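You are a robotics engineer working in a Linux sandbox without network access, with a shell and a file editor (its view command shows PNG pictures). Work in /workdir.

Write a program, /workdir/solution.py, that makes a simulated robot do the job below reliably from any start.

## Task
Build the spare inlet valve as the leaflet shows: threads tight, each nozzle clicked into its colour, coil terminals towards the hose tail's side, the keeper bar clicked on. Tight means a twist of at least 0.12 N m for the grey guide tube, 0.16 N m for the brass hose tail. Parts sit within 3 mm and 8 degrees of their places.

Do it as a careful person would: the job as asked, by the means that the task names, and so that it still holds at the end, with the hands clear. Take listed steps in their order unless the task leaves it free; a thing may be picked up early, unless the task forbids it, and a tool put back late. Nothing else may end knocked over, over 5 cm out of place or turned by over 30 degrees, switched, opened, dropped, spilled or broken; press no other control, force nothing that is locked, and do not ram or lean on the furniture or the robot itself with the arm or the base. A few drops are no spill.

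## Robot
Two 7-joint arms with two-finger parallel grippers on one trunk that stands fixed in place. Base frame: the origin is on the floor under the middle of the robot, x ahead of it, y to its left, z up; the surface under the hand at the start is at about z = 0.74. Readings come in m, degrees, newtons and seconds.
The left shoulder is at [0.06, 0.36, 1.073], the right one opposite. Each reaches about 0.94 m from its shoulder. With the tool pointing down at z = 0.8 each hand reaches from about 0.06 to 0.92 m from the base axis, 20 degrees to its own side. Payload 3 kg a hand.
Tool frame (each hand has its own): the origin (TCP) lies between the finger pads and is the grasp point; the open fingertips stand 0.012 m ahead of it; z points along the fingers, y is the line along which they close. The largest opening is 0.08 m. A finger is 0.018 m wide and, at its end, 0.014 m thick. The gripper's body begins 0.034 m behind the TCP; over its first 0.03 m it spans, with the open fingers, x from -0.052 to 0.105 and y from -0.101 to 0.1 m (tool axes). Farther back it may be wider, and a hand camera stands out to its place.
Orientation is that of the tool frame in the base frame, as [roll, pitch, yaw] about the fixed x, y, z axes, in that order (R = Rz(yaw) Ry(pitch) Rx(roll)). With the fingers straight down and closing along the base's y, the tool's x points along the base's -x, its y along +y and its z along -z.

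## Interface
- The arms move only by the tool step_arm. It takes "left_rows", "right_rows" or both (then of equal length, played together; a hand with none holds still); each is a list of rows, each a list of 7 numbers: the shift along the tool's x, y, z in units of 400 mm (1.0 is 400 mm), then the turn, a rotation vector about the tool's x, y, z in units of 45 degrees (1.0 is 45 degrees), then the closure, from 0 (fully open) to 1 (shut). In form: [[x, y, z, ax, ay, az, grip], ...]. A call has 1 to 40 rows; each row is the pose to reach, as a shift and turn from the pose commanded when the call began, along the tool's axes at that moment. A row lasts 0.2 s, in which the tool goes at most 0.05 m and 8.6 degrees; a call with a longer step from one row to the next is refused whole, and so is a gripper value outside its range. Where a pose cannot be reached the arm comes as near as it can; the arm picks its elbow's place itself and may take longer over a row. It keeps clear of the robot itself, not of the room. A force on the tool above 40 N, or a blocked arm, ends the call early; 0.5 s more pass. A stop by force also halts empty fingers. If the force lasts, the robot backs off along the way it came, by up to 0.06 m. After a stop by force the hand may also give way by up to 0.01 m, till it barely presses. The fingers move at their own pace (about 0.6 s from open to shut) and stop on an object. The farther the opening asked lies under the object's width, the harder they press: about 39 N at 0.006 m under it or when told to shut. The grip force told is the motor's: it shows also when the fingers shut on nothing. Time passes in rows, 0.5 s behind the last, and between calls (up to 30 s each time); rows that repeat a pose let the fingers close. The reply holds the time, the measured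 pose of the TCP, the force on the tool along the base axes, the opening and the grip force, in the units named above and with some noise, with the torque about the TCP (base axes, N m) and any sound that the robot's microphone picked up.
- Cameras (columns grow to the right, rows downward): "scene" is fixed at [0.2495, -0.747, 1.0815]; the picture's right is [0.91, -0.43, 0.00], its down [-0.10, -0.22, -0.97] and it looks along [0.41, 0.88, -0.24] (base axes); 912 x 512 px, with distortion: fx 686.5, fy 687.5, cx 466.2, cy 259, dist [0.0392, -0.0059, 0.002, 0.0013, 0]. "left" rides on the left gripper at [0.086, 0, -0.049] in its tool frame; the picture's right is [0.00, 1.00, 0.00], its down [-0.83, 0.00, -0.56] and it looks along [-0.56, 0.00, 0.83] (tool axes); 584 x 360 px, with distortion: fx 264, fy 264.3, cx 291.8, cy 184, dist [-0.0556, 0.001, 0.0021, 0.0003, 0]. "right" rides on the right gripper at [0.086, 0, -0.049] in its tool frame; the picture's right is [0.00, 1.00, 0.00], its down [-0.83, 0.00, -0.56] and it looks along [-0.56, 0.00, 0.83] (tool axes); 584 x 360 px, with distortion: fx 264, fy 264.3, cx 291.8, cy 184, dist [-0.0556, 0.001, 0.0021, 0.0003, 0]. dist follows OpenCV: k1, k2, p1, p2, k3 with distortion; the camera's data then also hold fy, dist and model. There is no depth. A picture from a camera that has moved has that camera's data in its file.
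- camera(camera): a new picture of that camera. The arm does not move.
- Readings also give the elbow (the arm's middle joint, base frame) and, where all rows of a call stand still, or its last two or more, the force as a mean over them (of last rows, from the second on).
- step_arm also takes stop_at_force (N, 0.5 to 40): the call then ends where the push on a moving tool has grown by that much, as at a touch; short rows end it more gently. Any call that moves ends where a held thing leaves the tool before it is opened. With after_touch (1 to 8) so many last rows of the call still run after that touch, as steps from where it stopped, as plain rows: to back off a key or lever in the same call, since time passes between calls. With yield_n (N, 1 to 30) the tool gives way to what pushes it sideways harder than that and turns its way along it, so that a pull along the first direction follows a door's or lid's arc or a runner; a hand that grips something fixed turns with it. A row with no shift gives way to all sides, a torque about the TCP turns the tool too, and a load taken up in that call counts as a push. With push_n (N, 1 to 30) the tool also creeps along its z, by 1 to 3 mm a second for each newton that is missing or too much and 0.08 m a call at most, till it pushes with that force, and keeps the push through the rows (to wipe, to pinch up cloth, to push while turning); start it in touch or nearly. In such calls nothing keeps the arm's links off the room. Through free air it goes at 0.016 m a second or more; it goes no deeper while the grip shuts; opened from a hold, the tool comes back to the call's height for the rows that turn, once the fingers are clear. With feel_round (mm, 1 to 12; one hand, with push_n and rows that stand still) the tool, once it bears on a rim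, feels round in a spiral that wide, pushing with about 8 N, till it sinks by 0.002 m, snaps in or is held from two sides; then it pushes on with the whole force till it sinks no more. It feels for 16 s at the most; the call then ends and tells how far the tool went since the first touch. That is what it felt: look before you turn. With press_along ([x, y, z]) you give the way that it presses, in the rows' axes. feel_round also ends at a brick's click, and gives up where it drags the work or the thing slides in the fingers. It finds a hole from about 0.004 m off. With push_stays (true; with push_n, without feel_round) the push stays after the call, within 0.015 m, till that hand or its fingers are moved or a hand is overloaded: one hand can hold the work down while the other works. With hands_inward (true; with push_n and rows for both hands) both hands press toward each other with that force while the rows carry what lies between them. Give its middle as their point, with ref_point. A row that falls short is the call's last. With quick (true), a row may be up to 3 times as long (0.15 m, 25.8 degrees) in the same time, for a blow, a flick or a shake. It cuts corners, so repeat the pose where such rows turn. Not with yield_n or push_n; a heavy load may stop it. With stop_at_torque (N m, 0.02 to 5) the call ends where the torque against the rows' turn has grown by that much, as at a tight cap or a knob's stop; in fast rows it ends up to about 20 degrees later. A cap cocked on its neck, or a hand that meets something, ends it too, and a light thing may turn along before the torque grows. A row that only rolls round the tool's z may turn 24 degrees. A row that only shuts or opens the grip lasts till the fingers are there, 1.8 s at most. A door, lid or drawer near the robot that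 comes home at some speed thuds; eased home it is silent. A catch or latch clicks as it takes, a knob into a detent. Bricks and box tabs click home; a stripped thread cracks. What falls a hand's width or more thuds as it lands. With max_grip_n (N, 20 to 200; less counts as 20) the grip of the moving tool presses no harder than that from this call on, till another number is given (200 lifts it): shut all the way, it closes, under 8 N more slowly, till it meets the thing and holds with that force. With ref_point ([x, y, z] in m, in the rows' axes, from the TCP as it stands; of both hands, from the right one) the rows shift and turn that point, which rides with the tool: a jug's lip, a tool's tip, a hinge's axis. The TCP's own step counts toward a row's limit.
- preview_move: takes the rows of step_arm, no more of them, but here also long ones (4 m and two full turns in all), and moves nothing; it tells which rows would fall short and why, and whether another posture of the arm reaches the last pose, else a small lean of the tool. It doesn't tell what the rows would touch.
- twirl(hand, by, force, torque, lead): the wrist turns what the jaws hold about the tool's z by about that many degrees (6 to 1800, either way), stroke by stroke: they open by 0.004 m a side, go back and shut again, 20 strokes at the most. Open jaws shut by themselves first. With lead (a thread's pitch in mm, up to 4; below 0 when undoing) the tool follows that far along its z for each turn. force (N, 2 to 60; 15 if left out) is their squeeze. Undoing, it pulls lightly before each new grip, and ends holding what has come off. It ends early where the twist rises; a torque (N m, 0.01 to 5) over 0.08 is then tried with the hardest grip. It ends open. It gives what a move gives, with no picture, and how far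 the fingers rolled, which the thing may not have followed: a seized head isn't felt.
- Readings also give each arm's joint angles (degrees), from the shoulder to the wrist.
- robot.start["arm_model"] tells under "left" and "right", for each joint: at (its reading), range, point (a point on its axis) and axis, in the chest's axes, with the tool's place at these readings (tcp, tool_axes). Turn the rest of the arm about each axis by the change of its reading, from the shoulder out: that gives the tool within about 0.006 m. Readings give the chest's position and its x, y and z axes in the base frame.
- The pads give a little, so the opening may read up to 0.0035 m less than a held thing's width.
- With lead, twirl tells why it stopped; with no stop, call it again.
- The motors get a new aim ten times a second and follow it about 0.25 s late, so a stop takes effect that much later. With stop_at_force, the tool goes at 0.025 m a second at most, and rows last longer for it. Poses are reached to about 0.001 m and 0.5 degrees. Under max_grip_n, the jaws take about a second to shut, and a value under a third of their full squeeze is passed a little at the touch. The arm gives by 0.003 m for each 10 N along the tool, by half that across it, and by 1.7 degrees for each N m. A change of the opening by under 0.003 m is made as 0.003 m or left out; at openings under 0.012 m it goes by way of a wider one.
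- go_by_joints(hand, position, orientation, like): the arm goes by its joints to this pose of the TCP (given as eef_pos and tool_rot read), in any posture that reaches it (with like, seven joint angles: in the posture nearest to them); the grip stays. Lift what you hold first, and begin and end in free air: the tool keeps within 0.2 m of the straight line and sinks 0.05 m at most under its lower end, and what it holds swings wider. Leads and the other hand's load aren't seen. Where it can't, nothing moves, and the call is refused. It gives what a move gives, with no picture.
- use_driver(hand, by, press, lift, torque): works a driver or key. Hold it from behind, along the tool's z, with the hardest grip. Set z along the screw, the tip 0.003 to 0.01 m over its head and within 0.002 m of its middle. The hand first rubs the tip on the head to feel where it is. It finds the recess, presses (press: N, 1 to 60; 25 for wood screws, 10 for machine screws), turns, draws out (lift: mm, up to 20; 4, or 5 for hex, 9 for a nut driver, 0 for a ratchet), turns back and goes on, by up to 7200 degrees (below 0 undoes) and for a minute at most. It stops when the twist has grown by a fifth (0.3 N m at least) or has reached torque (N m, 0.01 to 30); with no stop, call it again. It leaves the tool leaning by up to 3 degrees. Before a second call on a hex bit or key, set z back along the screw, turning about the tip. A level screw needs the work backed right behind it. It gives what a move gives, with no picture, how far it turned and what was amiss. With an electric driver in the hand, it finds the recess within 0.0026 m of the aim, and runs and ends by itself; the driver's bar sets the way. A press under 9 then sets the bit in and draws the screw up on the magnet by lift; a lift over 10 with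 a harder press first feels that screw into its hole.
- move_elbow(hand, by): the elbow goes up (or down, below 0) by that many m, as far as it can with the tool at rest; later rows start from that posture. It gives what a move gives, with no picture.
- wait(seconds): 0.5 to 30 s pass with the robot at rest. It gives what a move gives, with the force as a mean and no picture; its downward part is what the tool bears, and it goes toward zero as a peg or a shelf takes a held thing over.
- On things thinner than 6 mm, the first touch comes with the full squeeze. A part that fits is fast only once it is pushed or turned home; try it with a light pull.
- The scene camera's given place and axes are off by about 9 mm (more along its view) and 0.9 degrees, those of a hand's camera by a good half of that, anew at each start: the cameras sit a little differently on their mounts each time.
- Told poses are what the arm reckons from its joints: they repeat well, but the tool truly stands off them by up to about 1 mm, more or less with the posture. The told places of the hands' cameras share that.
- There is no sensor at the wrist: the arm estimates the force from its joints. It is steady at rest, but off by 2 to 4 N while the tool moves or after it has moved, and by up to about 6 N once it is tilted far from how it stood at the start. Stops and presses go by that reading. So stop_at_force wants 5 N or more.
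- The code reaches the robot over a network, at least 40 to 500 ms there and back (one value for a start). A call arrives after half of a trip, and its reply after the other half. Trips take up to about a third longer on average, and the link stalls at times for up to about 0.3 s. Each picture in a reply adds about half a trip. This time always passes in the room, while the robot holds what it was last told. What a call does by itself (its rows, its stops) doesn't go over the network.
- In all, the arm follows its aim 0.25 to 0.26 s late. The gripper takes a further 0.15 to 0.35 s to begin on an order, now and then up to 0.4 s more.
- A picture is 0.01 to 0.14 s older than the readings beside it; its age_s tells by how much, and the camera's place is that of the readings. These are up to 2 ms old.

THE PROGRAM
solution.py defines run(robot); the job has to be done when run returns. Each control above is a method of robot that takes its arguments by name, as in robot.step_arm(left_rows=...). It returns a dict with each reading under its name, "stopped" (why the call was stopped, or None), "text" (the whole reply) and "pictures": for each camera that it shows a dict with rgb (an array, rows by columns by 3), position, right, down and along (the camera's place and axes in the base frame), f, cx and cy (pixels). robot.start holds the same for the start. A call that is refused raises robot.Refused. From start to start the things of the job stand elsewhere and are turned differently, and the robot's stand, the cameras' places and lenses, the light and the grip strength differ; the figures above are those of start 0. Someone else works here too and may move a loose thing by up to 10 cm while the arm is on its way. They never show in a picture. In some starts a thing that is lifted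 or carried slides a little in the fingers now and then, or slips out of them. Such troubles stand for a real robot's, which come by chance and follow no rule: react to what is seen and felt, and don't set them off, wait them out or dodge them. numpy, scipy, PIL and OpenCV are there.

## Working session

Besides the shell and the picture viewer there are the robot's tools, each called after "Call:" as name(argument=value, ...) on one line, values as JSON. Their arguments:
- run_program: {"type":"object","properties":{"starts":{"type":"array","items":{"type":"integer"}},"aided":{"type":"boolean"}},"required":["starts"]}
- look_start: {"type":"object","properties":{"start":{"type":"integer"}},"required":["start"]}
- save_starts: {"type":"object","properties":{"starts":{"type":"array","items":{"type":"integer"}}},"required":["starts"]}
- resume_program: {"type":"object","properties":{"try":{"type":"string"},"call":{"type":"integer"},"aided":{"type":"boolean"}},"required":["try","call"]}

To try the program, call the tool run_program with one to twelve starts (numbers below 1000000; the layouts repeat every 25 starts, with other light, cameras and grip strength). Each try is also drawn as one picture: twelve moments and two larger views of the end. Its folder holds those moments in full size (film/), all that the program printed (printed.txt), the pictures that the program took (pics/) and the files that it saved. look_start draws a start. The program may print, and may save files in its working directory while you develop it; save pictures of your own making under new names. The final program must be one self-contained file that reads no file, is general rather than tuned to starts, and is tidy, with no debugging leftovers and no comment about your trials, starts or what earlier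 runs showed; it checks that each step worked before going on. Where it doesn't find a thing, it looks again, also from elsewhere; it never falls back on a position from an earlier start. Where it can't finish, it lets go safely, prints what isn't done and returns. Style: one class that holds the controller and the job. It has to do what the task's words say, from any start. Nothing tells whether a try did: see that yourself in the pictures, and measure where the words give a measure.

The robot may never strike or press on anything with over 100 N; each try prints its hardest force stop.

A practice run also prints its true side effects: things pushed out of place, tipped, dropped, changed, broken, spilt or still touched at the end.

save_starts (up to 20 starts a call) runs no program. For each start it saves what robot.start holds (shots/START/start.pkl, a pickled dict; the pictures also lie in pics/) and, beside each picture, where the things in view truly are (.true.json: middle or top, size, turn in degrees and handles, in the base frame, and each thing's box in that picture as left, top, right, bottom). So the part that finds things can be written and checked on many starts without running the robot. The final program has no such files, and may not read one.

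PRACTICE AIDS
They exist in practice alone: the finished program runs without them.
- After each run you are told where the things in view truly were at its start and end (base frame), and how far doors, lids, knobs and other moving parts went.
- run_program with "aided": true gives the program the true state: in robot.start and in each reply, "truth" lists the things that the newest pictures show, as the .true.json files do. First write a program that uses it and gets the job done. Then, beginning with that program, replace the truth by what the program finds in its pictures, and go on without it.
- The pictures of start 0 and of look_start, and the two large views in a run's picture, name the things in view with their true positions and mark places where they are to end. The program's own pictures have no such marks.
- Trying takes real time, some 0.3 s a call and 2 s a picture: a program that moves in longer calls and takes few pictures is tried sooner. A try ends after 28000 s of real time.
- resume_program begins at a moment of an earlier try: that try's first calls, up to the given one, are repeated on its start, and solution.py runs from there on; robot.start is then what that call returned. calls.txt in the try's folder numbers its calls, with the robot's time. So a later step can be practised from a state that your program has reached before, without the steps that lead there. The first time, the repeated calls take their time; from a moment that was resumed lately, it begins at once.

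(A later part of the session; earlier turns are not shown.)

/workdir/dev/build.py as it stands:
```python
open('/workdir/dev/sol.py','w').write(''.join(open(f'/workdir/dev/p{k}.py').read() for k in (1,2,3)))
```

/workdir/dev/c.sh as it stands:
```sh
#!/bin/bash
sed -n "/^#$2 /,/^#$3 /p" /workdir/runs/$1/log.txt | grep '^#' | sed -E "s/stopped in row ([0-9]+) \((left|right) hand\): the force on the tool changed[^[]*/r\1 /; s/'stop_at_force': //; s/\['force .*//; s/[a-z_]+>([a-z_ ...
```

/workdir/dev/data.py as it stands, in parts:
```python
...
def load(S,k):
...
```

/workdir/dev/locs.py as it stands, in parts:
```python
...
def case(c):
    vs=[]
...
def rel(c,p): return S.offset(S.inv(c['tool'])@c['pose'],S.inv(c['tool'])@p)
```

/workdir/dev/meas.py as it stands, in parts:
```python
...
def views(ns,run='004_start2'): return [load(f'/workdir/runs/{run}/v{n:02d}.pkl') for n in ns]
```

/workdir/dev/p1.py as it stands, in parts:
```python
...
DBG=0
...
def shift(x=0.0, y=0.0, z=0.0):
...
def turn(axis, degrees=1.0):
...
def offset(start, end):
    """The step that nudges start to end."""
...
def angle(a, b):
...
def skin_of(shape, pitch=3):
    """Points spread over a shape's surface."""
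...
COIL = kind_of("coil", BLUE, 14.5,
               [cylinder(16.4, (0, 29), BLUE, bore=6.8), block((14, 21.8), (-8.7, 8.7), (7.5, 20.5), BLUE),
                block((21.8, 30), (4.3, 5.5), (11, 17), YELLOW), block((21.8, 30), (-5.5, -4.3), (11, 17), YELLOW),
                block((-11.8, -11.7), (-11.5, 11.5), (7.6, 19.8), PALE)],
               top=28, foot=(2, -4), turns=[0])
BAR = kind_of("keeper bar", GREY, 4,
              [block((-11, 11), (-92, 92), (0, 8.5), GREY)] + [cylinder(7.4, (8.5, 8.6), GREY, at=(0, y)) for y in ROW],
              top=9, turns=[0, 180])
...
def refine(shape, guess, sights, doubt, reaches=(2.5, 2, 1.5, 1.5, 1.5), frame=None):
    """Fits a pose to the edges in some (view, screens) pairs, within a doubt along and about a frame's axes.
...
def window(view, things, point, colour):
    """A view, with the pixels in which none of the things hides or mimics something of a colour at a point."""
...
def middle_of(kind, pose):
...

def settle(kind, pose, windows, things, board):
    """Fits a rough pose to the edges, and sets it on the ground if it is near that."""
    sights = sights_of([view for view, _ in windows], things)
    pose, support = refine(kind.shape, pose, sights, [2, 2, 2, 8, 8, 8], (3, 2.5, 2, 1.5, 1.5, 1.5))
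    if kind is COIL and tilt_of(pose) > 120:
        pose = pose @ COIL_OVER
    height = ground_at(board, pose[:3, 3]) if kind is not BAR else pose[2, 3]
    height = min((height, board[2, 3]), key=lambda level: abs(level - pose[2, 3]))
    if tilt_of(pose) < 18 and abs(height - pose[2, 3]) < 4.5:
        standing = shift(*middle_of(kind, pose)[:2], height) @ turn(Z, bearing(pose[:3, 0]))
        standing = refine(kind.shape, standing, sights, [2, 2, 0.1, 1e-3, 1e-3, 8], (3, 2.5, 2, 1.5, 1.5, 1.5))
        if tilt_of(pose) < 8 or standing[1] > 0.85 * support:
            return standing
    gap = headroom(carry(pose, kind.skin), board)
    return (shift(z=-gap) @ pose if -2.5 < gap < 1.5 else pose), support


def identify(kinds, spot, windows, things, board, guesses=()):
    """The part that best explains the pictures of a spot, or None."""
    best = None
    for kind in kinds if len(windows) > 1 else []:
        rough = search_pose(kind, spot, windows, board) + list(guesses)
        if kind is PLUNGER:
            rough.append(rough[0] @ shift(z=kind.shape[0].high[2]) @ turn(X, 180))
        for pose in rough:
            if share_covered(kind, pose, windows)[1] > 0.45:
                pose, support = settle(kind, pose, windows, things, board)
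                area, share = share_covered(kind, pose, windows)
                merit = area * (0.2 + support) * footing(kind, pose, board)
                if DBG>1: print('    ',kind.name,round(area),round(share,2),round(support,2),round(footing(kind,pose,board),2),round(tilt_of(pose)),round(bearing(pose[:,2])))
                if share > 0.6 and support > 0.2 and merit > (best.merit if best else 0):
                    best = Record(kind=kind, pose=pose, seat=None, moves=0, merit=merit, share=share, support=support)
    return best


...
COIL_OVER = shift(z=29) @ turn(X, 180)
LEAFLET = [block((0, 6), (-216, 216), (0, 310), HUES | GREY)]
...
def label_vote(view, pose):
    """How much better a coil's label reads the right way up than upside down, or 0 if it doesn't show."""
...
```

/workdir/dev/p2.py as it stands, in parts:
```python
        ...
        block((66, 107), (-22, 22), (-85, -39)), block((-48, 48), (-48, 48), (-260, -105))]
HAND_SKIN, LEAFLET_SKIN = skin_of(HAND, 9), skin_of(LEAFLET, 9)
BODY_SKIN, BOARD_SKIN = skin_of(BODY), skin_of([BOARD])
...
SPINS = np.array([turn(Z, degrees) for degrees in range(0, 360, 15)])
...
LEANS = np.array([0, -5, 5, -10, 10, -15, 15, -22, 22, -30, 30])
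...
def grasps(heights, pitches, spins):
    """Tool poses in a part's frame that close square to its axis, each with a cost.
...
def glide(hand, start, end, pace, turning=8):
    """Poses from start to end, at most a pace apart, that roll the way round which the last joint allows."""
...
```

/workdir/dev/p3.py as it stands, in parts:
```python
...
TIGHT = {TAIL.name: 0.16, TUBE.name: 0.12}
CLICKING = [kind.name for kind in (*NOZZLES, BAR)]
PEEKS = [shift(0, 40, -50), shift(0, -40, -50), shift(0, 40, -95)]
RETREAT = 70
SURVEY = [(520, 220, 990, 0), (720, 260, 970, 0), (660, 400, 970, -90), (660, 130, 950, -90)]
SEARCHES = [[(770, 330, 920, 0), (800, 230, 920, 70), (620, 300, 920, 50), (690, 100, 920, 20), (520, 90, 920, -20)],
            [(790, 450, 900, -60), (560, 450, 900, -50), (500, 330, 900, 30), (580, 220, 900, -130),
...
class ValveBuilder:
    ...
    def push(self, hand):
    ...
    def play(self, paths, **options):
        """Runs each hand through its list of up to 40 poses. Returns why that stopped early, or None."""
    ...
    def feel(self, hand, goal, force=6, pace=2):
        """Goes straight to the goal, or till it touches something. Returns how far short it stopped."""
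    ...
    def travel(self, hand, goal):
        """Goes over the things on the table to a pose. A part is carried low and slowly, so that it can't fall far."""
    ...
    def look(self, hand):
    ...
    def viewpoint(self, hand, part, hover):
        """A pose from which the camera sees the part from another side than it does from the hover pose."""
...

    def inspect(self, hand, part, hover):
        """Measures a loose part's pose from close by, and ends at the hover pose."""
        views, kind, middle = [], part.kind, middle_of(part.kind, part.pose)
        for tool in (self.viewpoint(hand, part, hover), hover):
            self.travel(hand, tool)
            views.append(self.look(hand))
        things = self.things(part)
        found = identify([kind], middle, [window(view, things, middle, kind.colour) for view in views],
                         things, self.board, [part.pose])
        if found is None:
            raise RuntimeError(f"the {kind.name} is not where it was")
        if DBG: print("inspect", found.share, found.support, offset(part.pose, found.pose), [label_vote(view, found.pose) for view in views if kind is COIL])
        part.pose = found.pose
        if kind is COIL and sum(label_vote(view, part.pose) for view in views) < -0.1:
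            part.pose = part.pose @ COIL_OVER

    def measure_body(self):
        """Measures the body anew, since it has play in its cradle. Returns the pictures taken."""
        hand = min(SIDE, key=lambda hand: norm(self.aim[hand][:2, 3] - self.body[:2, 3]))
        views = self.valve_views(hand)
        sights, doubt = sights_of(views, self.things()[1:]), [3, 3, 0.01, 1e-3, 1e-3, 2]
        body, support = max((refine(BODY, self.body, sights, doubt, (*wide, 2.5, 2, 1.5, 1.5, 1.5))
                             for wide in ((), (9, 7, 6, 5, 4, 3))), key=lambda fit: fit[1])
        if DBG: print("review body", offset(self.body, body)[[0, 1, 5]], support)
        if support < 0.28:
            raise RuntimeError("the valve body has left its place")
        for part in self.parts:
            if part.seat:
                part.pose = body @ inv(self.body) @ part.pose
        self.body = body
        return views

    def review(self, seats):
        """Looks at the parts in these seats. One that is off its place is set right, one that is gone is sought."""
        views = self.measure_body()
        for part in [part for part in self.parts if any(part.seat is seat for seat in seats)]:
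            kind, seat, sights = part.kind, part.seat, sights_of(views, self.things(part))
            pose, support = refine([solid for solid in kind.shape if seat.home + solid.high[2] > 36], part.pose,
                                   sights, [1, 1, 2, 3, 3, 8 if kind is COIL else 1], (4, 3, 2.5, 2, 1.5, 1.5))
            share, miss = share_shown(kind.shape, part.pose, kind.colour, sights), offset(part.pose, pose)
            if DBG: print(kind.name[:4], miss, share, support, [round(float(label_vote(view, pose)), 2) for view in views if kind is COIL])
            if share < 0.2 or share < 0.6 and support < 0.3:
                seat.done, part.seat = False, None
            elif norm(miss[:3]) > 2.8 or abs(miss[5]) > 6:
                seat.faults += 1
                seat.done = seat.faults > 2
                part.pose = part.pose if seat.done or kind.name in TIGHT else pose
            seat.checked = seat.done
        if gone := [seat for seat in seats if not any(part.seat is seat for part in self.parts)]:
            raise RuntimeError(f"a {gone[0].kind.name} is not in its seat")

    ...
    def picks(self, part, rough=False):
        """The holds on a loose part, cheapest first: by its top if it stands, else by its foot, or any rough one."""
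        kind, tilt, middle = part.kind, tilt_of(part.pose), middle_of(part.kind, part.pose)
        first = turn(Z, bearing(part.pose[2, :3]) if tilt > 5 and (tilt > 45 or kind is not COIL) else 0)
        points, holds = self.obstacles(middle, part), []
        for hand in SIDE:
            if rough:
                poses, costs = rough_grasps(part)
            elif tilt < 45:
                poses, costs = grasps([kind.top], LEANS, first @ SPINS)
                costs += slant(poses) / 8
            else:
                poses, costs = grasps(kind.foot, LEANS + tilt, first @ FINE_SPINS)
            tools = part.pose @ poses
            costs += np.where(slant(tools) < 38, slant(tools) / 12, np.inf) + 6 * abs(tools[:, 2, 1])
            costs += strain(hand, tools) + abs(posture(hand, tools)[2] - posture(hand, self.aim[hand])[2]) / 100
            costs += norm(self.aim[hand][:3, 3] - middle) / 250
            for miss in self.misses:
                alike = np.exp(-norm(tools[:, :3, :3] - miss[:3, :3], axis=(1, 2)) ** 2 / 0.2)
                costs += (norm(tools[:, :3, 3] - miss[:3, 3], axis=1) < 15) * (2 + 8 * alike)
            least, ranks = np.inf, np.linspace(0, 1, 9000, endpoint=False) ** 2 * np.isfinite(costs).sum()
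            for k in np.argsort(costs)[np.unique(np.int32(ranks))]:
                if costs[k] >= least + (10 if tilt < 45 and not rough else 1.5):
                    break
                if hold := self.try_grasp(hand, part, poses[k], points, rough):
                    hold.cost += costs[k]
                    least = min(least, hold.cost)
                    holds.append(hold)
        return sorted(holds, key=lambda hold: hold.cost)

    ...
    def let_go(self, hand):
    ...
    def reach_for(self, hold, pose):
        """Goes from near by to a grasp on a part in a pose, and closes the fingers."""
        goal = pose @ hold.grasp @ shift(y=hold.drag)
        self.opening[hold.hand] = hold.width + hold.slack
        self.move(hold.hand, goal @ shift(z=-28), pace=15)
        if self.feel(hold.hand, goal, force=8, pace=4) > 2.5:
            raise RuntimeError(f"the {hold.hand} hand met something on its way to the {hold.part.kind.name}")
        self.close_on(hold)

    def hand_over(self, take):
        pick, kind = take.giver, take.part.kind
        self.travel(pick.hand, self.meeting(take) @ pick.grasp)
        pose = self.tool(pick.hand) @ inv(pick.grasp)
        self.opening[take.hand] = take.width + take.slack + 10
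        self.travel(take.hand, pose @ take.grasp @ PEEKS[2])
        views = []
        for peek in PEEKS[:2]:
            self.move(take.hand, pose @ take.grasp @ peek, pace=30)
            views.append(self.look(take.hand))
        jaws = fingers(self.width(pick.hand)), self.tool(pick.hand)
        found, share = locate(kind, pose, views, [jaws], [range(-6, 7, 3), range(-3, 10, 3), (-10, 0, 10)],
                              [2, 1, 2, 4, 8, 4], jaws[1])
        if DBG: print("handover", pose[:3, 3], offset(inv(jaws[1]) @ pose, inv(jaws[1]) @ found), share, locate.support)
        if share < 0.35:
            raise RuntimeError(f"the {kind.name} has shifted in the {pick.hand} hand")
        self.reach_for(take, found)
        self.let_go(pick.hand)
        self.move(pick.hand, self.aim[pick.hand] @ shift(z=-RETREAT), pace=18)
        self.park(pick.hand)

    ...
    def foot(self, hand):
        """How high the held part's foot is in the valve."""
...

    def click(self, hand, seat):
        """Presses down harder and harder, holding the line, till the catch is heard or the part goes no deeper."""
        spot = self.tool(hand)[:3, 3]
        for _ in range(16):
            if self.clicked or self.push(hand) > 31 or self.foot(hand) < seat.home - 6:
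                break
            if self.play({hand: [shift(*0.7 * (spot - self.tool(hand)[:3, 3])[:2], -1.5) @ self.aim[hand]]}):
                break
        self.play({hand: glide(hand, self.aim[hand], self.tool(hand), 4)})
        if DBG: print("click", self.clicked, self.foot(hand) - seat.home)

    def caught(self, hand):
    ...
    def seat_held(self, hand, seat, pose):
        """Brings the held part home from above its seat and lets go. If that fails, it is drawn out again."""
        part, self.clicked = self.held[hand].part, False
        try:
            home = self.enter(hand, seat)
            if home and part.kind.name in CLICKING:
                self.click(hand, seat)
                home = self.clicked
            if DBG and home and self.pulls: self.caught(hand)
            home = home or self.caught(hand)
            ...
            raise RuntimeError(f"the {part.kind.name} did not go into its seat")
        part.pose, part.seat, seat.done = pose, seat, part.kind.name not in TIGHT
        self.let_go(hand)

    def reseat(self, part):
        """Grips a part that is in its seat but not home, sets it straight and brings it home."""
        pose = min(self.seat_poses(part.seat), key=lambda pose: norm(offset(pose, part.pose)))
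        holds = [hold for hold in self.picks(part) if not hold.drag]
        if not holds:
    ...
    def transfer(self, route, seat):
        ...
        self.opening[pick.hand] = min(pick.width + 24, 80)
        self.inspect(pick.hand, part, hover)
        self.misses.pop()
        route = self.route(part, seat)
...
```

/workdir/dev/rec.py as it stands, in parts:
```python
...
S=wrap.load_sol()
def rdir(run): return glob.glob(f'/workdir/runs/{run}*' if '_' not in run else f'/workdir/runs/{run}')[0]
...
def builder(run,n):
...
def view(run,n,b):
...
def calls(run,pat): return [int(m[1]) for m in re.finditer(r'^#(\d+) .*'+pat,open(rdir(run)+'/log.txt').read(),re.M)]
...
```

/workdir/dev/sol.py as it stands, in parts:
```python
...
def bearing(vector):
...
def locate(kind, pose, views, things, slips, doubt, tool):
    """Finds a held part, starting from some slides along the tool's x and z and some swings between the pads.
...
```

View /workdir/tmp/a.png

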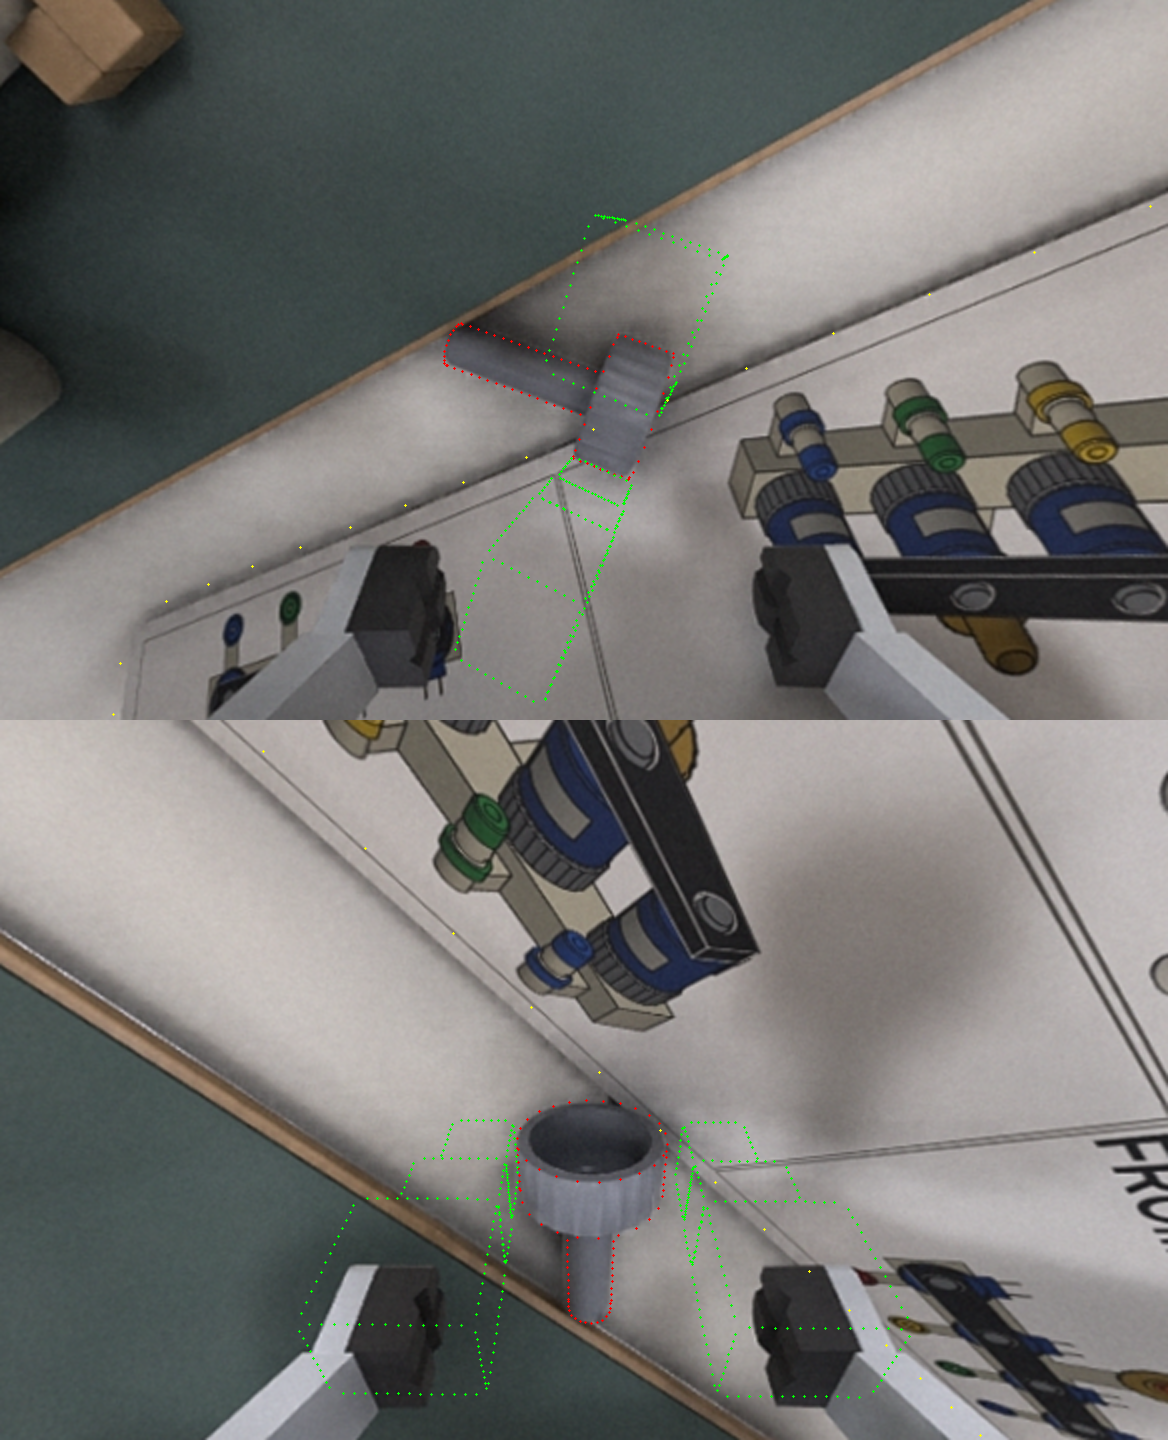

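```bash
cd /workdir; for s in 26 28; do n=$(grep -n "^caught" runs/017_start$s/log.txt | tail -1 | cut -d: -f1); sed -n "$((n-9)),$((n+1))p" runs/017_start$s/log.txt | sed -E "s/stopped in row ([0-9]+) \((left|right) hand\): the force on the tool changed[^[]*/r\1 /; s/'stop_at_force': //; s/\['force .*(heard[^']*).*/\1/; s/\['force .*//; s/[a-z_]+>([a-z_]+>[a-z_]+)/\1/" | cut -c1-170; done; n=$(grep -n "^caught 0.4" runs/017_start26/log.txt | tail -1 | cut -d: -f1); sed -n "$((n-7)),$((n+1))p" runs/017_start26/log.txt | cut -c1-150
```

```text
#811 t2066 seat_held>click L[1] 758.4,-39.7,832.5 F-4,1,12 Tz0.03 w21.2/37
#812 t2067 seat_held>click L[1] 758.5,-39.8,832.4 F-5,0,14 Tz0.04 w21.2/37
#813 t2068 seat_held>click L[1] 757.7,-39.6,831.5 F-3,-1,15 Tz0.04 w21.2/37 ['heard: snap']
#814 t2070 seat_held>click L[3] 757.7,-39.6,831.5 F-1,-1,5 Tz0.04 w21.2/37
click True -0.06
#815 caught>look cam left
#816 t2072 caught>feel L[4] 757.5,-39.5,831.6 F2,-3,-5 Tz0.06 w21.2/37 {18}
#817 caught>look cam left
#818 t2074 caught>feel L[4] 757.5,-39.4,831.5 F-2,-0,2 Tz0.06 w21.2/37 {10}
caught 0.1 0.0
#819 t2075 let_go>grip L[1] 757.9,-39.7,829.9 F-1,-0,1 Tz0.09 w29.2/0
#648 t1530 seat_held>click R[1] 658.6,110.2,833.4 F-3,-4,14 Tz-0.06 w21.1/44
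#649 t1530 seat_held>click R[1] 658.6,110.1,833.3 F-2,-2,17 Tz-0.06 w21.1/44
#650 t1531 seat_held>click R[1] 658.1,109.9,832.3 F-5,-4,18 Tz-0.07 w21.1/44 ['heard: snap']
#651 t1532 seat_held>click R[2] 658.1,109.9,832.4 F0,-0,6 Tz-0.06 w21.1/44
click True 0.75
#652 caught>look cam right
#653 t1534 caught>feel R[4] 657.8,109.8,832.4 F2,-1,-4 Tz-0.04 w21.1/45 {18}
#654 caught>look cam right
#655 t1536 caught>feel R[1] 657.7,109.8,832.5 F2,-1,-6 Tz0.11 w21.1/44 {10}
caught 0.0 0.0
#656 t1537 let_go>grip R[1] 657.7,109.9,833.6 F0,-0,-3 Tz-0.05 w29.1/0
#638 t1633 transfer>seat_held>click L[1] 718.1,-13.2,797.6 F0,3,19 Tz0.00 w12.6/37 ['heard: snap']
#639 t1634 transfer>seat_held>click L[3] 718.1,-13.2,797.6 F-2,2,7 Tz0.04 w12.6/38
click True -0.92
#640 seat_held>caught>look cam left
#641 t1636 seat_held>caught>feel L[4] 718.2,-13.2,798.0 F2,0,1 Tz0.03 w12.6/37 {'stop_at_force': 18}
#642 seat_held>caught>look cam left
#643 t1638 seat_held>caught>feel L[1] 718.2,-13.2,798.1 F2,0,1 Tz0.02 w12.6/37 {'stop_at_force': 10}
caught 0.4 0.5
#644 t1639 seat_held>let_go>grip L[1] 717.3,-13.6,800.3 F-0,2,1 Tz0.08 w20.6/0
```

```bash
cd /workdir/dev; cp p1.py p1.017; cp p2.py p2.017; cp p3.py p3.017; python3 - <<'E'
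import re
def sub(f,a,b):
    s=open(f).read(); assert s.count(a)==1,(f,a,s.count(a)); open(f,'w').write(s.replace(a,b))
# coil yaw
sub('p1.py','''def settle(kind, pose, windows, things, board):''','''def spun(kind, pose):
    """Poses to start a fit from. A coil gets several, since one of its terminals passes for the other."""
    return [pose @ turn(Z, degrees) for degrees in ((0, -11, 11, -22, 22) if kind is COIL else [0])]


def settle(kind, pose, windows, things, board):''')
sub('p1.py','''                pose, support = settle(kind, pose, windows, things, board)
''','''                pose, support = max((settle(kind, start, windows, things, board) for start in spun(kind, pose)),
                                    key=lambda fit: fit[1])
''')
sub('p3.py','''            pose, support = refine([solid for solid in kind.shape if seat.home + solid.high[2] > 36], part.pose,
                                   sights, [1, 1, 2, 3, 3, 8 if kind is COIL else 1], (4, 3, 2.5, 2, 1.5, 1.5))
''','''            shape = [solid for solid in kind.shape if seat.home + solid.high[2] > 36]
            pose, support = max((refine(shape, start, sights, [1, 1, 2, 3, 3, 8 if kind is COIL else 1],
                                        (4, 3, 2.5, 2, 1.5, 1.5)) for start in spun(kind, part.pose)),
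                                key=lambda fit: fit[1])
''')
sub('p3.py','''            elif norm(miss[:3]) > 2.8 or abs(miss[5]) > 6:''','''            elif kind.name not in CLICKING and (norm(miss[:3]) > 2.8 or abs(miss[5]) > 6):''')
sub('p3.py','''        views, kind, middle = [], part.kind, middle_of(part.kind, part.pose)
        for tool in (self.viewpoint(hand, part, hover), hover):
            self.travel(hand, tool)
            views.append(self.look(hand))
        things = self.things(part)
        found = identify([kind], middle, [window(view, things, middle, kind.colour) for view in views],
                         things, self.board, [part.pose])
        if found is None:
            raise RuntimeError(f"the {kind.name} is not where it was")
        if DBG: print("inspect", found.share, found.support, offset(part.pose, found.pose), [label_vote(view, found.pose) for view in views if kind is COIL])
        part.pose = found.pose
        if kind is COIL and sum(label_vote(view, part.pose) for view in views) < -0.1:
            part.pose = part.pose @ COIL_OVER
''','''        views, kind, middle, things = [], part.kind, middle_of(part.kind, part.pose), self.things(part)
        for tool in (self.viewpoint(hand, part, hover), hover, None):
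            self.travel(hand, self.viewpoint(hand, part, hover) if tool is None else tool)
            views.append(self.look(hand))
            if len(views) > 1:
                found = identify([kind], middle, [window(view, things, middle, kind.colour) for view in views],
                                 things, self.board, [part.pose])
                if found is None:
                    raise RuntimeError(f"the {kind.name} is not where it was")
                vote = sum(label_vote(view, found.pose) for view in views) if kind is COIL else 1
                if DBG: print("inspect", found.share, found.support, offset(part.pose, found.pose), vote)
                part.pose = found.pose @ COIL_OVER if vote < -0.1 else found.pose
                if vote:
                    break
''')
sub('p3.py','''        """Measures a loose part's pose from close by, and ends at the hover pose."""''','''        """Measures a loose part's pose from close by. A coil whose label didn't show gets one more look."""''')
# bar spins
sub('p3.py','''grasps([kind.top], LEANS, first @ SPINS)
''','''grasps([kind.top], LEANS, SPINS[[6, 18]] if kind is BAR else first @ SPINS)
''')
# handover
sub('p3.py','''[range(-6, 7, 3), range(-3, 10, 3), (-10, 0, 10)],''','''[range(-6, 7, 3), range(-3, 10, 3), range(-30, 31, 10)],''')
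sub('p3.py','''        if share < 0.35:
            raise RuntimeError(f"the {kind.name} has shifted in the {pick.hand} hand")
''','''        pick.grasp = inv(found) @ jaws[1]
        if share < 0.35 or angle(found[:3, 2], pose[:3, 2]) > 20:
            raise RuntimeError(f"the {kind.name} has shifted in the {pick.hand} hand")
''')
sub('p3.py','''        if self.feel(hold.hand, goal, force=8, pace=4) > 2.5:''','''        if all(self.feel(hold.hand, goal, force=8, pace=4) > 2.5 for _ in range(2)):''')
sub('p2.py','''skin_of(LEAFLET, 9)''','''skin_of(LEAFLET, 9) - 3 * X''')
# click
sub('p3.py','''    def click(self, hand, seat):
        """Presses down harder and harder, holding the line, till the catch is heard or the part goes no deeper."""
        spot = self.tool(hand)[:3, 3]
        for _ in range(16):
            if self.clicked or self.push(hand) > 31 or self.foot(hand) < seat.home - 6:
                break
            if self.play({hand: [shift(*0.7 * (spot - self.tool(hand)[:3, 3])[:2], -1.5) @ self.aim[hand]]}):
                break
        self.play({hand: glide(hand, self.aim[hand], self.tool(hand), 4)})
        if DBG: print("click", self.clicked, self.foot(hand) - seat.home)
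''','''    def press(self, hand, seat):
        """Presses down harder and harder, holding the line, till the catch is heard or the part goes no deeper."""
        spot = self.tool(hand)[:3, 3]
        for _ in range(16):
            if self.clicked or self.push(hand) > 29 or self.foot(hand) < seat.home - 6:
                break
            if self.play({hand: [shift(*0.7 * (spot - self.tool(hand)[:3, 3])[:2], -1.5) @ self.aim[hand]]}):
                break
        self.play({hand: glide(hand, self.aim[hand], self.tool(hand), 4)})
        if DBG: print("click", self.clicked, self.foot(hand) - seat.home)

    def click(self, hand, seat, pose):
        """Presses the held part home. One that was felt into its seat may lean, so it is brought back in line."""
        for share in (0.5, 1):
            aside = offset(self.tool(hand), pose @ self.held[hand].grasp)[:2]
            if norm(aside) > 1.2:
                self.feel(hand, shift(*share * aside) @ self.aim[hand], force=10)
            self.press(hand, seat)
            if self.clicked:
                return True
        return False
''')
sub('p3.py','''                self.click(hand, seat)
                home = self.clicked
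''','''                home = self.click(hand, seat, pose)
''')
sub('p3.py','''        part.pose, part.seat, seat.done = pose, seat, part.kind.name not in TIGHT
        self.let_go(hand)
''','''        part.pose, part.seat, seat.done = pose, seat, part.kind.name not in TIGHT
        if part.kind.name in CLICKING and not self.clicked:
            seat.faults += 1
            part.pose, seat.done = shift(z=3) @ pose, seat.faults > 2
            self.misses.append(part.pose @ self.held[hand].grasp)
        self.let_go(hand)
''')
E
python3 build.py; cat t_x2.py | head -50
```

```text
from locs import *
out={}
for c in pickle.load(open('/workdir/tmp/insp.pkl','rb')):
    kind,pose,vs,things,tool=case(c); mid=S.middle_of(kind,pose)
    W=[S.window(v,things,mid,kind.colour) for v in vs]; f=S.identify([kind],mid,W,things,c['board'],[pose])
    if not f: print(c['run'],c['n'],kind.name,'None'); continue
    cen=S.carry(f.pose,[6.75*(kind is S.COIL),0,kind.length/2])
    T=sorted([t for t in c['truth'] or [] if all(w in t['name'] for w in kind.name.split())],key=lambda t:S.norm(np.array(t['centre'])*1000-cen))
    if not T: continue
    d=np.array(T[0]['centre'])*1000-cen; dt=S.tilt_of(f.pose)-T[0].get('tilt',0)
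    if kind is S.COIL and abs(dt)>90: dt=180-S.tilt_of(f.pose)-T[0].get('tilt',0)
    out.setdefault(kind.name[-6:],[]).append([S.norm(d),abs(dt),f.share,f.support])
    if S.norm(d)>2.2 or abs(dt)>4: print(c['run'],c['n'],kind.name,d,T[0].get('tilt'),round(dt),'%.2f %.2f'%(f.share,f.support))
for k,v in out.items(): print(k,len(v),np.mean(v,0),np.min(v,0)[2:])
```

```bash
cd /workdir/dev; cat > ed.py <<'E'
def sub(f,a,b):
    f='/workdir/dev/'+f; s=open(f).read(); assert s.count(a)==1,(f,a,s.count(a)); open(f,'w').write(s.replace(a,b))
def between(f,a,b,new):
    f='/workdir/dev/'+f; s=open(f).read(); assert s.count(a)==1,(f,a,s.count(a)); i=s.index(a); j=s.index(b,i+len(a)); open(f,'w').write(s[:i]+new+s[j:])
E
python3 - <<'E'
from ed import *
between('p3.py','    def inspect(self','    def measure_body','''    def inspect(self, hand, part, hover):
        """Measures a loose part's pose from close by. Returns False for a coil whose label could not be read."""
        views, kind, middle = [], part.kind, middle_of(part.kind, part.pose)
        for tool in (self.viewpoint(hand, part, hover), hover):
            self.travel(hand, tool)
            views.append(self.look(hand))
        things = self.things(part)
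        found = identify([kind], middle, [window(view, things, middle, kind.colour) for view in views],
                         things, self.board, [part.pose])
        if found is None:
            raise RuntimeError(f"the {kind.name} is not where it was")
        vote = sum(label_vote(view, found.pose) for view in views) if kind is COIL else 1
        if DBG: print("inspect", found.share, found.support, offset(part.pose, found.pose), vote)
        part.pose = found.pose @ COIL_OVER if vote < -0.1 else found.pose
        return vote != 0

''')
sub('p3.py','''        self.inspect(pick.hand, part, hover)
''','''        if not self.inspect(pick.hand, part, hover):
            self.inspect(pick.hand, part, hover)
''')
sub('p3.py','''        pick.grasp = inv(found) @ jaws[1]
        if share < 0.35 or angle(found[:3, 2], pose[:3, 2]) > 20:
            raise RuntimeError(f"the {kind.name} has shifted in the {pick.hand} hand")
''','''        if share < 0.35:
            raise RuntimeError(f"the {kind.name} was not seen in the {pick.hand} hand")
        pick.grasp = inv(found) @ jaws[1]
        if angle(found[:3, 2], pose[:3, 2]) > 20:
            raise RuntimeError(f"the {kind.name} has swung in the {pick.hand} hand")
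''')
E
python3 build.py; cat > t_x.py <<'E'
from locs import *
np.set_printoptions(precision=1,suppress=True,linewidth=200)
S.DBG=1
L2=pickle.load(open('/workdir/tmp/locs2.pkl','rb'))
n=0;t0=time.time()
for c in L+L2:
    if len(c['views'])<2: continue
    kind,pose,vs,things,tool=case(c)
    a,sa=S.locate(kind,pose,vs,things,[range(-6,7,3),range(-3,10,3),(-10,0,10)],[2,1,2,4,8,4],tool); ua=S.locate.support
    b,sb=S.locate(kind,pose,vs,things,[range(-6,7,3),range(-3,10,3),range(-30,31,10)],[2,1,2,4,8,4],tool); ub=S.locate.support
    n+=1
    if S.norm(S.offset(a,b))>1: print(c['run'],c['n'],kind.name,rel(c,a),rel(c,b),'%.2f %.2f | %.2f %.2f'%(sa,ua,sb,ub),flush=True)
print(n,time.time()-t0)
E
(timeout 560 python3 t_x.py > ../tmp/x.txt 2>&1 &) ; cat > t_y.py <<'E'
from rec import *
np.set_printoptions(precision=1,suppress=True,linewidth=200)
run='017_start30'; b=builder(run,529); S.DBG=1
vs=[view(run,c,b) for c in (531,533)]
part=min([p for p in b.parts if p.kind is S.COIL],key=lambda p:np.linalg.norm(p.pose[:2,3]-[742,-206]))
mid=S.middle_of(part.kind,part.pose); th=b.things(part); t0=time.time()
f=S.identify([S.COIL],mid,[S.window(v,th,mid,S.BLUE) for v in vs],th,b.board,[part.pose]); print(S.bearing(f.pose[:3,0]),f.support,time.time()-t0)
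for run in ['017_start30','017_start26','017_start9','017_start35','017_start28','016_start7','016_start11']:
    log=open(rdir(run)+'/log.txt').read(); n=int(re.search(r'advance keeper bar state(\d+)',log)[1]); b=builder(run,n)
    cs=[c for c in calls(run,'tour>look') if c<=n][-3:]; vs=[view(run,c,b) for c in cs]; b.measure_body=lambda:vs
    S.print=lambda *a: print(' ',a[1][5].round(1),round(a[3],2),end=' |')
    b.review(b.steps[5]); tr=[t['yaw']+90 for v in vs[1:2] for t in v.truth or [] if 'coil' in t['name']]; print(run,tr)
E
python3 t_y.py; sleep 300; cat ../tmp/x.txt
```

```text
-21.018840480473926 0.4951241945543374 2.9665966033935547
  14.0 0.54 |  -1.8 0.53 |  -5.8 0.55 |  -0.4 0.52 |017_start30 [-1.0, -5.0, -2.0, 14.0]
  -1.0 0.48 |  -1.0 0.53 |  -1.2 0.5 |  1.8 0.47 |017_start26 [-2.0, -1.0, 2.0, -2.0]
  1.0 0.57 |  -1.5 0.54 |  0.3 0.56 |  0.6 0.52 |017_start9 [1.0, 1.0, -2.0, 1.0]
  0.2 0.55 |  -1.1 0.56 |  -0.8 0.54 |  0.5 0.55 |017_start35 [0.0, 0.0, -1.0, -1.0]
  0.3 0.43 |  -1.1 0.47 |  -1.2 0.48 |  -0.7 0.46 |017_start28 [1.0, -1.0, 0.0, -2.0]
  0.8 0.49 |  4.2 0.47 |  -1.2 0.47 |  -0.9 0.45 |016_start7 [5.0, 1.0, -2.0, -2.0]
  0.2 0.49 |  -2.2 0.48 |  -6.8 0.44 |  1.0 0.41 |016_start11 [0.0, -5.0, -2.0, 1.0]
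56 200.31305837631226
```

```bash
cd /workdir
python3 dev/build.py; cat > dev/cfg.json <<'E'
{"mishaps":3,"state":"/workdir/runs/017_start9/rec/state450.pkl","stop":1,"patch":"p=[p for p in b.parts if p.kind.name=='yellow nozzle'][0]; p.seat.done=False; p.seat.faults=1; p.pose=S.shift(z=3)@p.pose; b.misses.append(b.tool('left')); b.steps=[[p.seat]]; b.make_room=lambda:0"}
E
sed -n '/^    def click/,/^    def caught/p' dev/p3.py
```

```text
    def click(self, hand, seat, pose):
        """Presses the held part home. One that was felt into its seat may lean, so it is brought back in line."""
        for share in (0.5, 1):
            aside = offset(self.tool(hand), pose @ self.held[hand].grasp)[:2]
            if norm(aside) > 1.2:
                self.feel(hand, shift(*share * aside) @ self.aim[hand], force=10)
            self.press(hand, seat)
            if self.clicked:
                return True
        return False

    def caught(self, hand):
```

```bash
cd /workdir; sed -i 's/"stop":1/"stop":4/' dev/cfg.json; cat dev/cfg.json
```

```text
{"mishaps":3,"state":"/workdir/runs/017_start9/rec/state450.pkl","stop":4,"patch":"p=[p for p in b.parts if p.kind.name=='yellow nozzle'][0]; p.seat.done=False; p.seat.faults=1; p.pose=S.shift(z=3)@p.pose; b.misses.append(b.tool('left')); b.steps=[[p.seat]]; b.make_room=lambda:0"}
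```

Call:
resume_program(try="017_start9", call=450, aided=true)

```text
start 9: the program ran to its end; ended at 1178 s after 65 calls; force stops 0; side effects: none; picture: runs/018_start9/film.png
truly, at the start (base frame, m): diaphragm plunger middle [0.688, 0.301, 0.747], turned 125.0 degrees; blue solenoid coil middle [0.529, -0.168, 0.761], turned -15.0 degrees; diaphragm plunger middle [0.81, 0.147, 0.764], turned -70.0 degrees; blue solenoid coil middle [0.605, -0.225, 0.766], turned 20.0 degrees; diaphragm plunger middle [0.811, -0.081, 0.764], turned 91.0 degrees; blue solenoid coil middle [0.71, -0.205, 0.766], turned -90.0 degrees; diaphragm plunger middle [0.553, 0.039, 0.764], turned -124.0 degrees; blue solenoid coil middle [0.805, -0.232, 0.766], turned -71.0 degrees; orange inlet strainer middle [0.606, 0.153, 0.765], turned -168.0 degrees; grey guide tube middle [0.541, 0.161, 0.757], turned -136.0 degrees; red flow nozzle middle [0.608, -0.349, 0.758], turned 175.0 degrees; grey guide tube middle [0.648, 0.195, 0.779], turned -90.0 degrees; yellow flow nozzle middle [0.53, -0.334, 0.747], turned -129.0 degrees; grey guide tube middle [0.708, 0.195, 0.779], turned -90.0 degrees; green flow nozzle middle [0.552, -0.374, 0.747], turned -118.0 degrees; grey guide tube middle [0.794, 0.299, 0.753], turned 21.0 degrees
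truly, at the end (base frame, m): blue solenoid coil middle [0.529, -0.168, 0.761], turned -16.0 degrees; blue solenoid coil middle [0.605, -0.225, 0.766], turned 20.0 degrees; blue solenoid coil middle [0.71, -0.205, 0.766], turned -90.0 degrees; blue solenoid coil middle [0.805, -0.232, 0.766], turned -71.0 degrees; grey guide tube middle [0.708, -0.118, 0.803], turned 14.0 degrees; red flow nozzle middle [0.669, 0.038, 0.787], turned -29.0 degrees; grey guide tube middle [0.709, 0.038, 0.803], turned -87.0 degrees; yellow flow nozzle middle [0.669, -0.013, 0.787], turned 0.0 degrees; grey guide tube middle [0.708, -0.014, 0.803], turned -105.0 degrees; green flow nozzle middle [0.668, -0.066, 0.786], turned -1.0 degrees; grey guide tube middle [0.708, -0.066, 0.803], turned -35.0 degrees; blue flow nozzle middle [0.692, -0.327, 0.758], turned 79.0 degrees; brass hose tail middle [0.76, -0.04, 0.794], turned -105.0 degrees; black keeper bar middle [0.593, -0.04, 0.763], turned -90.0 degrees
mishaps 0 done 1 real 172 MB 144
```

```bash
cd /workdir; cat > dev/s.sh <<'E'
#!/bin/bash
# s.sh RUN [from] [to] [width]: compact log lines
f=/workdir/runs/$1/log.txt
if [ -n "$2" ]; then sed -n "/^#$2 /,/^#$3 /p" $f; else cat $f; fi | sed -E "s/STOP stopped in row ([0-9]+) \((left|right) hand\): the force on the tool changed[^[]*/r\1 /; s/'stop_at_force': //; s/\['force .*(heard[^']*).*/\1/; s/\['force .*//; s/([a-z_]+>)+([a-z_]+)/\2/; s/ Tz[-0-9.]+//; s/\{'position.*//; s/np.float32//g" | cut -c1-${4:-110}
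E
chmod +x dev/s.sh; dev/s.sh 018_start9 | grep -v "tour\|look"
```

```text
=== room state450
=== advance yellow nozzle state450 real 0 cpu 1
#451 t1096 follow L[27] 668.5,-13.3,842.9 F-1,-0,-0 w23.8/0
#452 t1097 follow L[2] 667.8,-13.0,830.8 F0,1,-0 w23.8/0
#453 t1100 reach_for><genexpr>>feel L[8] 668.0,-13.4,802.0 F-1,0,0 w23.8/0 {8}
#454 t1101 grip L[1] 668.1,-13.7,802.5 F-0,-0,0 w12.8/35
#455 t1102 feel L[1] 668.1,-13.7,802.5 F-1,-2,2 w12.8/35 {12}
#456 t1104 feel L[5] 668.1,-13.6,802.5 F-1,0,0 w12.8/35 {6} r3 
foot [-1.67]
#457 t1104 press L[1] 668.1,-13.5,802.5 F-3,-1,4 w12.8/35
#458 t1105 press L[1] 668.1,-13.5,802.5 F-3,-1,5 w12.8/35
#459 t1106 press L[1] 668.1,-13.5,802.5 F-5,1,10 w12.8/34
#460 t1107 press L[1] 668.1,-13.5,802.5 F-5,1,11 w12.8/35
#461 t1108 press L[1] 668.2,-13.7,802.3 F-7,3,15 w12.8/35
#462 t1109 press L[1] 668.3,-13.8,802.3 F-8,2,17 w12.8/35
#463 t1110 press L[1] 668.4,-13.8,802.2 F-8,3,18 w12.8/35
#464 t1111 press L[1] 668.5,-13.9,802.0 F-10,4,22 w12.8/35
#465 t1112 press L[1] 668.5,-13.9,802.0 F-8,3,23 w12.8/35
#466 t1112 press L[1] 668.7,-13.9,801.7 F-9,4,24 w12.8/35
#467 t1113 press L[1] 669.1,-13.7,800.6 F-6,3,25 w12.8/34
#468 t1114 press L[1] 669.1,-13.7,800.6 F-5,2,26 w12.8/34
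#469 t1115 press L[1] 669.1,-13.7,800.5 F-3,2,27 w12.8/35
#470 t1116 press L[1] 669.0,-13.9,799.8 F-4,3,30 w12.8/34
#471 t1118 press L[5] 669.0,-13.9,799.8 F-1,-2,1 w12.8/36
click False 1.14
#472 t1119 press L[1] 669.0,-13.9,799.8 F-2,-2,3 w12.8/35
#473 t1120 press L[1] 669.0,-13.8,799.8 F-2,-1,5 w12.8/35
#474 t1120 press L[1] 669.0,-13.8,799.8 F-4,-0,8 w12.8/35
#475 t1121 press L[1] 669.0,-13.9,799.8 F-5,2,11 w12.8/35
#476 t1122 press L[1] 669.0,-13.9,799.8 F-6,3,14 w12.8/35
#477 t1123 press L[1] 669.0,-13.9,799.8 F-8,4,16 w12.8/35
#478 t1124 press L[1] 669.1,-13.9,799.8 F-12,7,21 w12.8/35
#479 t1125 press L[1] 669.1,-13.9,799.8 F-10,6,22 w12.8/35
#480 t1126 press L[1] 669.1,-14.0,799.7 F-12,7,26 w12.8/35
#481 t1127 press L[1] 669.1,-14.0,799.7 F-13,5,27 w12.8/35
#482 t1128 press L[3] 669.1,-14.0,799.7 F-6,2,8 w12.8/35
click False 1.04
#484 t1130 feel L[4] 669.5,-13.7,801.1 F-2,0,-2 w12.8/35 {18}
#486 t1131 feel L[1] 669.5,-14.1,800.8 F-1,-0,-1 w12.8/35 {10}
caught 1.4 1.0
#487 t1133 grip L[1] 669.5,-14.1,800.6 F-0,0,-2 w20.9/0
=== advance yellow nozzle state487 real 105 cpu 2
#488 t1136 follow L[8] 668.6,-13.4,842.1 F0,2,-2 w23.8/0
#489 t1137 follow L[2] 668.2,-13.2,830.5 F-0,1,-2 w23.8/0
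#490 t1140 reach_for><genexpr>>feel L[8] 668.9,-13.1,801.6 F-1,1,0 w23.8/0 {8}
#491 t1141 grip L[1] 669.0,-13.2,801.5 F-0,0,0 w12.8/36
#492 t1142 feel L[1] 669.0,-13.2,801.5 F-0,0,0 w12.8/34 {12}
#493 t1143 feel L[5] 669.0,-13.2,801.6 F0,0,-0 w12.8/35 {6} r3 
foot [-2.57]
#494 t1144 press L[1] 669.0,-13.2,801.6 F-1,1,3 w12.8/35
#495 t1145 press L[1] 669.1,-13.2,801.5 F-2,2,6 w12.8/35
#496 t1146 press L[1] 669.0,-13.2,801.5 F-0,1,7 w12.8/35
#497 t1147 press L[1] 669.0,-13.2,801.5 F-2,2,11 w12.8/35
#498 t1148 press L[1] 669.0,-13.2,801.5 F-3,3,12 w12.8/36
#499 t1149 press L[1] 669.1,-13.4,801.4 F-4,4,16 w12.8/35
#500 t1150 press L[1] 669.2,-13.5,801.1 F-5,4,18 w12.8/34
#501 t1150 press L[1] 669.3,-13.7,801.0 F-6,5,20 w12.8/35
#502 t1151 press L[1] 669.1,-13.6,799.4 F-5,3,20 w12.8/35
#503 t1152 press L[1] 669.2,-13.7,798.9 F-4,2,21 w12.8/35
#504 t1153 press L[1] 669.2,-13.7,797.5 F-4,2,24 w12.8/35 ['heard: snap']
#505 t1155 press L[4] 669.2,-13.6,797.5 F0,1,4 w12.8/36
click True -1.17
#506 t1156 grip L[1] 669.0,-13.5,797.1 F1,0,1 w20.9/0
#507 t1160 follow L[14] 683.2,-38.9,880.1 F-0,-1,-1 w79.5/0
#509 t1164 follow L[15] 663.0,-59.0,879.5 F0,-0,-1 w79.5/0
#511 t1167 follow L[12] 682.8,-59.0,879.5 F-0,1,-1 w79.5/0
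review body [-0.14 -0.92 -0.05] 0.43
yell [ 0.14  0.33  0.04 -1.03  3.24  0.  ] 0.89 0.57 []
#513 t1170 feel L[7] 683.1,-58.9,914.5 F-1,-0,-2 w79.5/0 {20}
#514 t1176 follow L[22] 479.8,469.8,960.0 F2,0,-2 w79.5/0
#515 t1178 park L[0] 479.9,470.1,959.9 F3,0,1 w79.5/0 
The valve is built.
end 515 1177.6 171.52
```

```bash
cd /workdir/dev; python3 - <<'E'
from ed import *
s=open('p3.py').read(); print(s.count('faults > 2')); open('p3.py','w').write(s.replace('faults > 2','faults > PATIENCE'))
sub('p3.py','RETREAT = 70\n','RETREAT = 70\nPATIENCE = 3\n')
sub('p3.py','''            self.misses.append(part.pose @ self.held[hand].grasp)
''','''            self.misses += [part.pose @ turn(Z, degrees) @ self.held[hand].grasp for degrees in (-15, 15, 165, 195)]
''')
E
cat > cfg.json <<'E'
{"mishaps":3,"state":"/workdir/runs/017_start9/rec/state405.pkl","stop":3,"patch":"b.steps=[[s for s in b.steps[4] if s.kind.name=='yellow nozzle']]; b.make_room=lambda:0"}
E
```

```text
3
```

Call:
resume_program(try="017_start9", call=405, aided=true)

```text
start 9: the program ran to its end; ended at 1090 s after 46 calls; force stops 0; side effects: none; picture: runs/019_start9/film.png
truly, at the start (base frame, m): diaphragm plunger middle [0.688, 0.301, 0.747], turned 125.0 degrees; blue solenoid coil middle [0.529, -0.168, 0.761], turned -15.0 degrees; diaphragm plunger middle [0.81, 0.147, 0.764], turned -70.0 degrees; blue solenoid coil middle [0.605, -0.225, 0.766], turned 20.0 degrees; diaphragm plunger middle [0.811, -0.081, 0.764], turned 91.0 degrees; blue solenoid coil middle [0.71, -0.205, 0.766], turned -90.0 degrees; diaphragm plunger middle [0.553, 0.039, 0.764], turned -124.0 degrees; blue solenoid coil middle [0.805, -0.232, 0.766], turned -71.0 degrees; orange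 inlet strainer middle [0.606, 0.153, 0.765], turned -168.0 degrees; grey guide tube middle [0.541, 0.161, 0.757], turned -136.0 degrees; red flow nozzle middle [0.608, -0.349, 0.758], turned 175.0 degrees; grey guide tube middle [0.648, 0.195, 0.779], turned -90.0 degrees; yellow flow nozzle middle [0.53, -0.334, 0.747], turned -129.0 degrees; grey guide tube middle [0.708, 0.195, 0.779], turned -90.0 degrees; green flow nozzle middle [0.552, -0.374, 0.747], turned -118.0 degrees; grey guide tube middle [0.794, 0.299, 0.753], turned 21.0 degrees
truly, at the end (base frame, m): blue solenoid coil middle [0.529, -0.168, 0.761], turned -16.0 degrees; blue solenoid coil middle [0.605, -0.225, 0.766], turned 20.0 degrees; blue solenoid coil middle [0.71, -0.205, 0.766], turned -90.0 degrees; blue solenoid coil middle [0.805, -0.232, 0.766], turned -71.0 degrees; grey guide tube middle [0.708, -0.118, 0.803], turned 14.0 degrees; red flow nozzle middle [0.669, 0.038, 0.787], turned -29.0 degrees; grey guide tube middle [0.708, 0.038, 0.803], turned -87.0 degrees; yellow flow nozzle middle [0.668, -0.014, 0.786], turned -2.0 degrees; grey guide tube middle [0.708, -0.014, 0.803], turned -105.0 degrees; green flow nozzle middle [0.668, -0.066, 0.786], turned -1.0 degrees; grey guide tube middle [0.708, -0.066, 0.803], turned -35.0 degrees; blue flow nozzle middle [0.692, -0.326, 0.758], turned 79.0 degrees; brass hose tail middle [0.76, -0.04, 0.794], turned -105.0 degrees; black keeper bar middle [0.593, -0.04, 0.763], turned -90.0 degrees
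mishaps 0 done 1 real 118 MB 147
```

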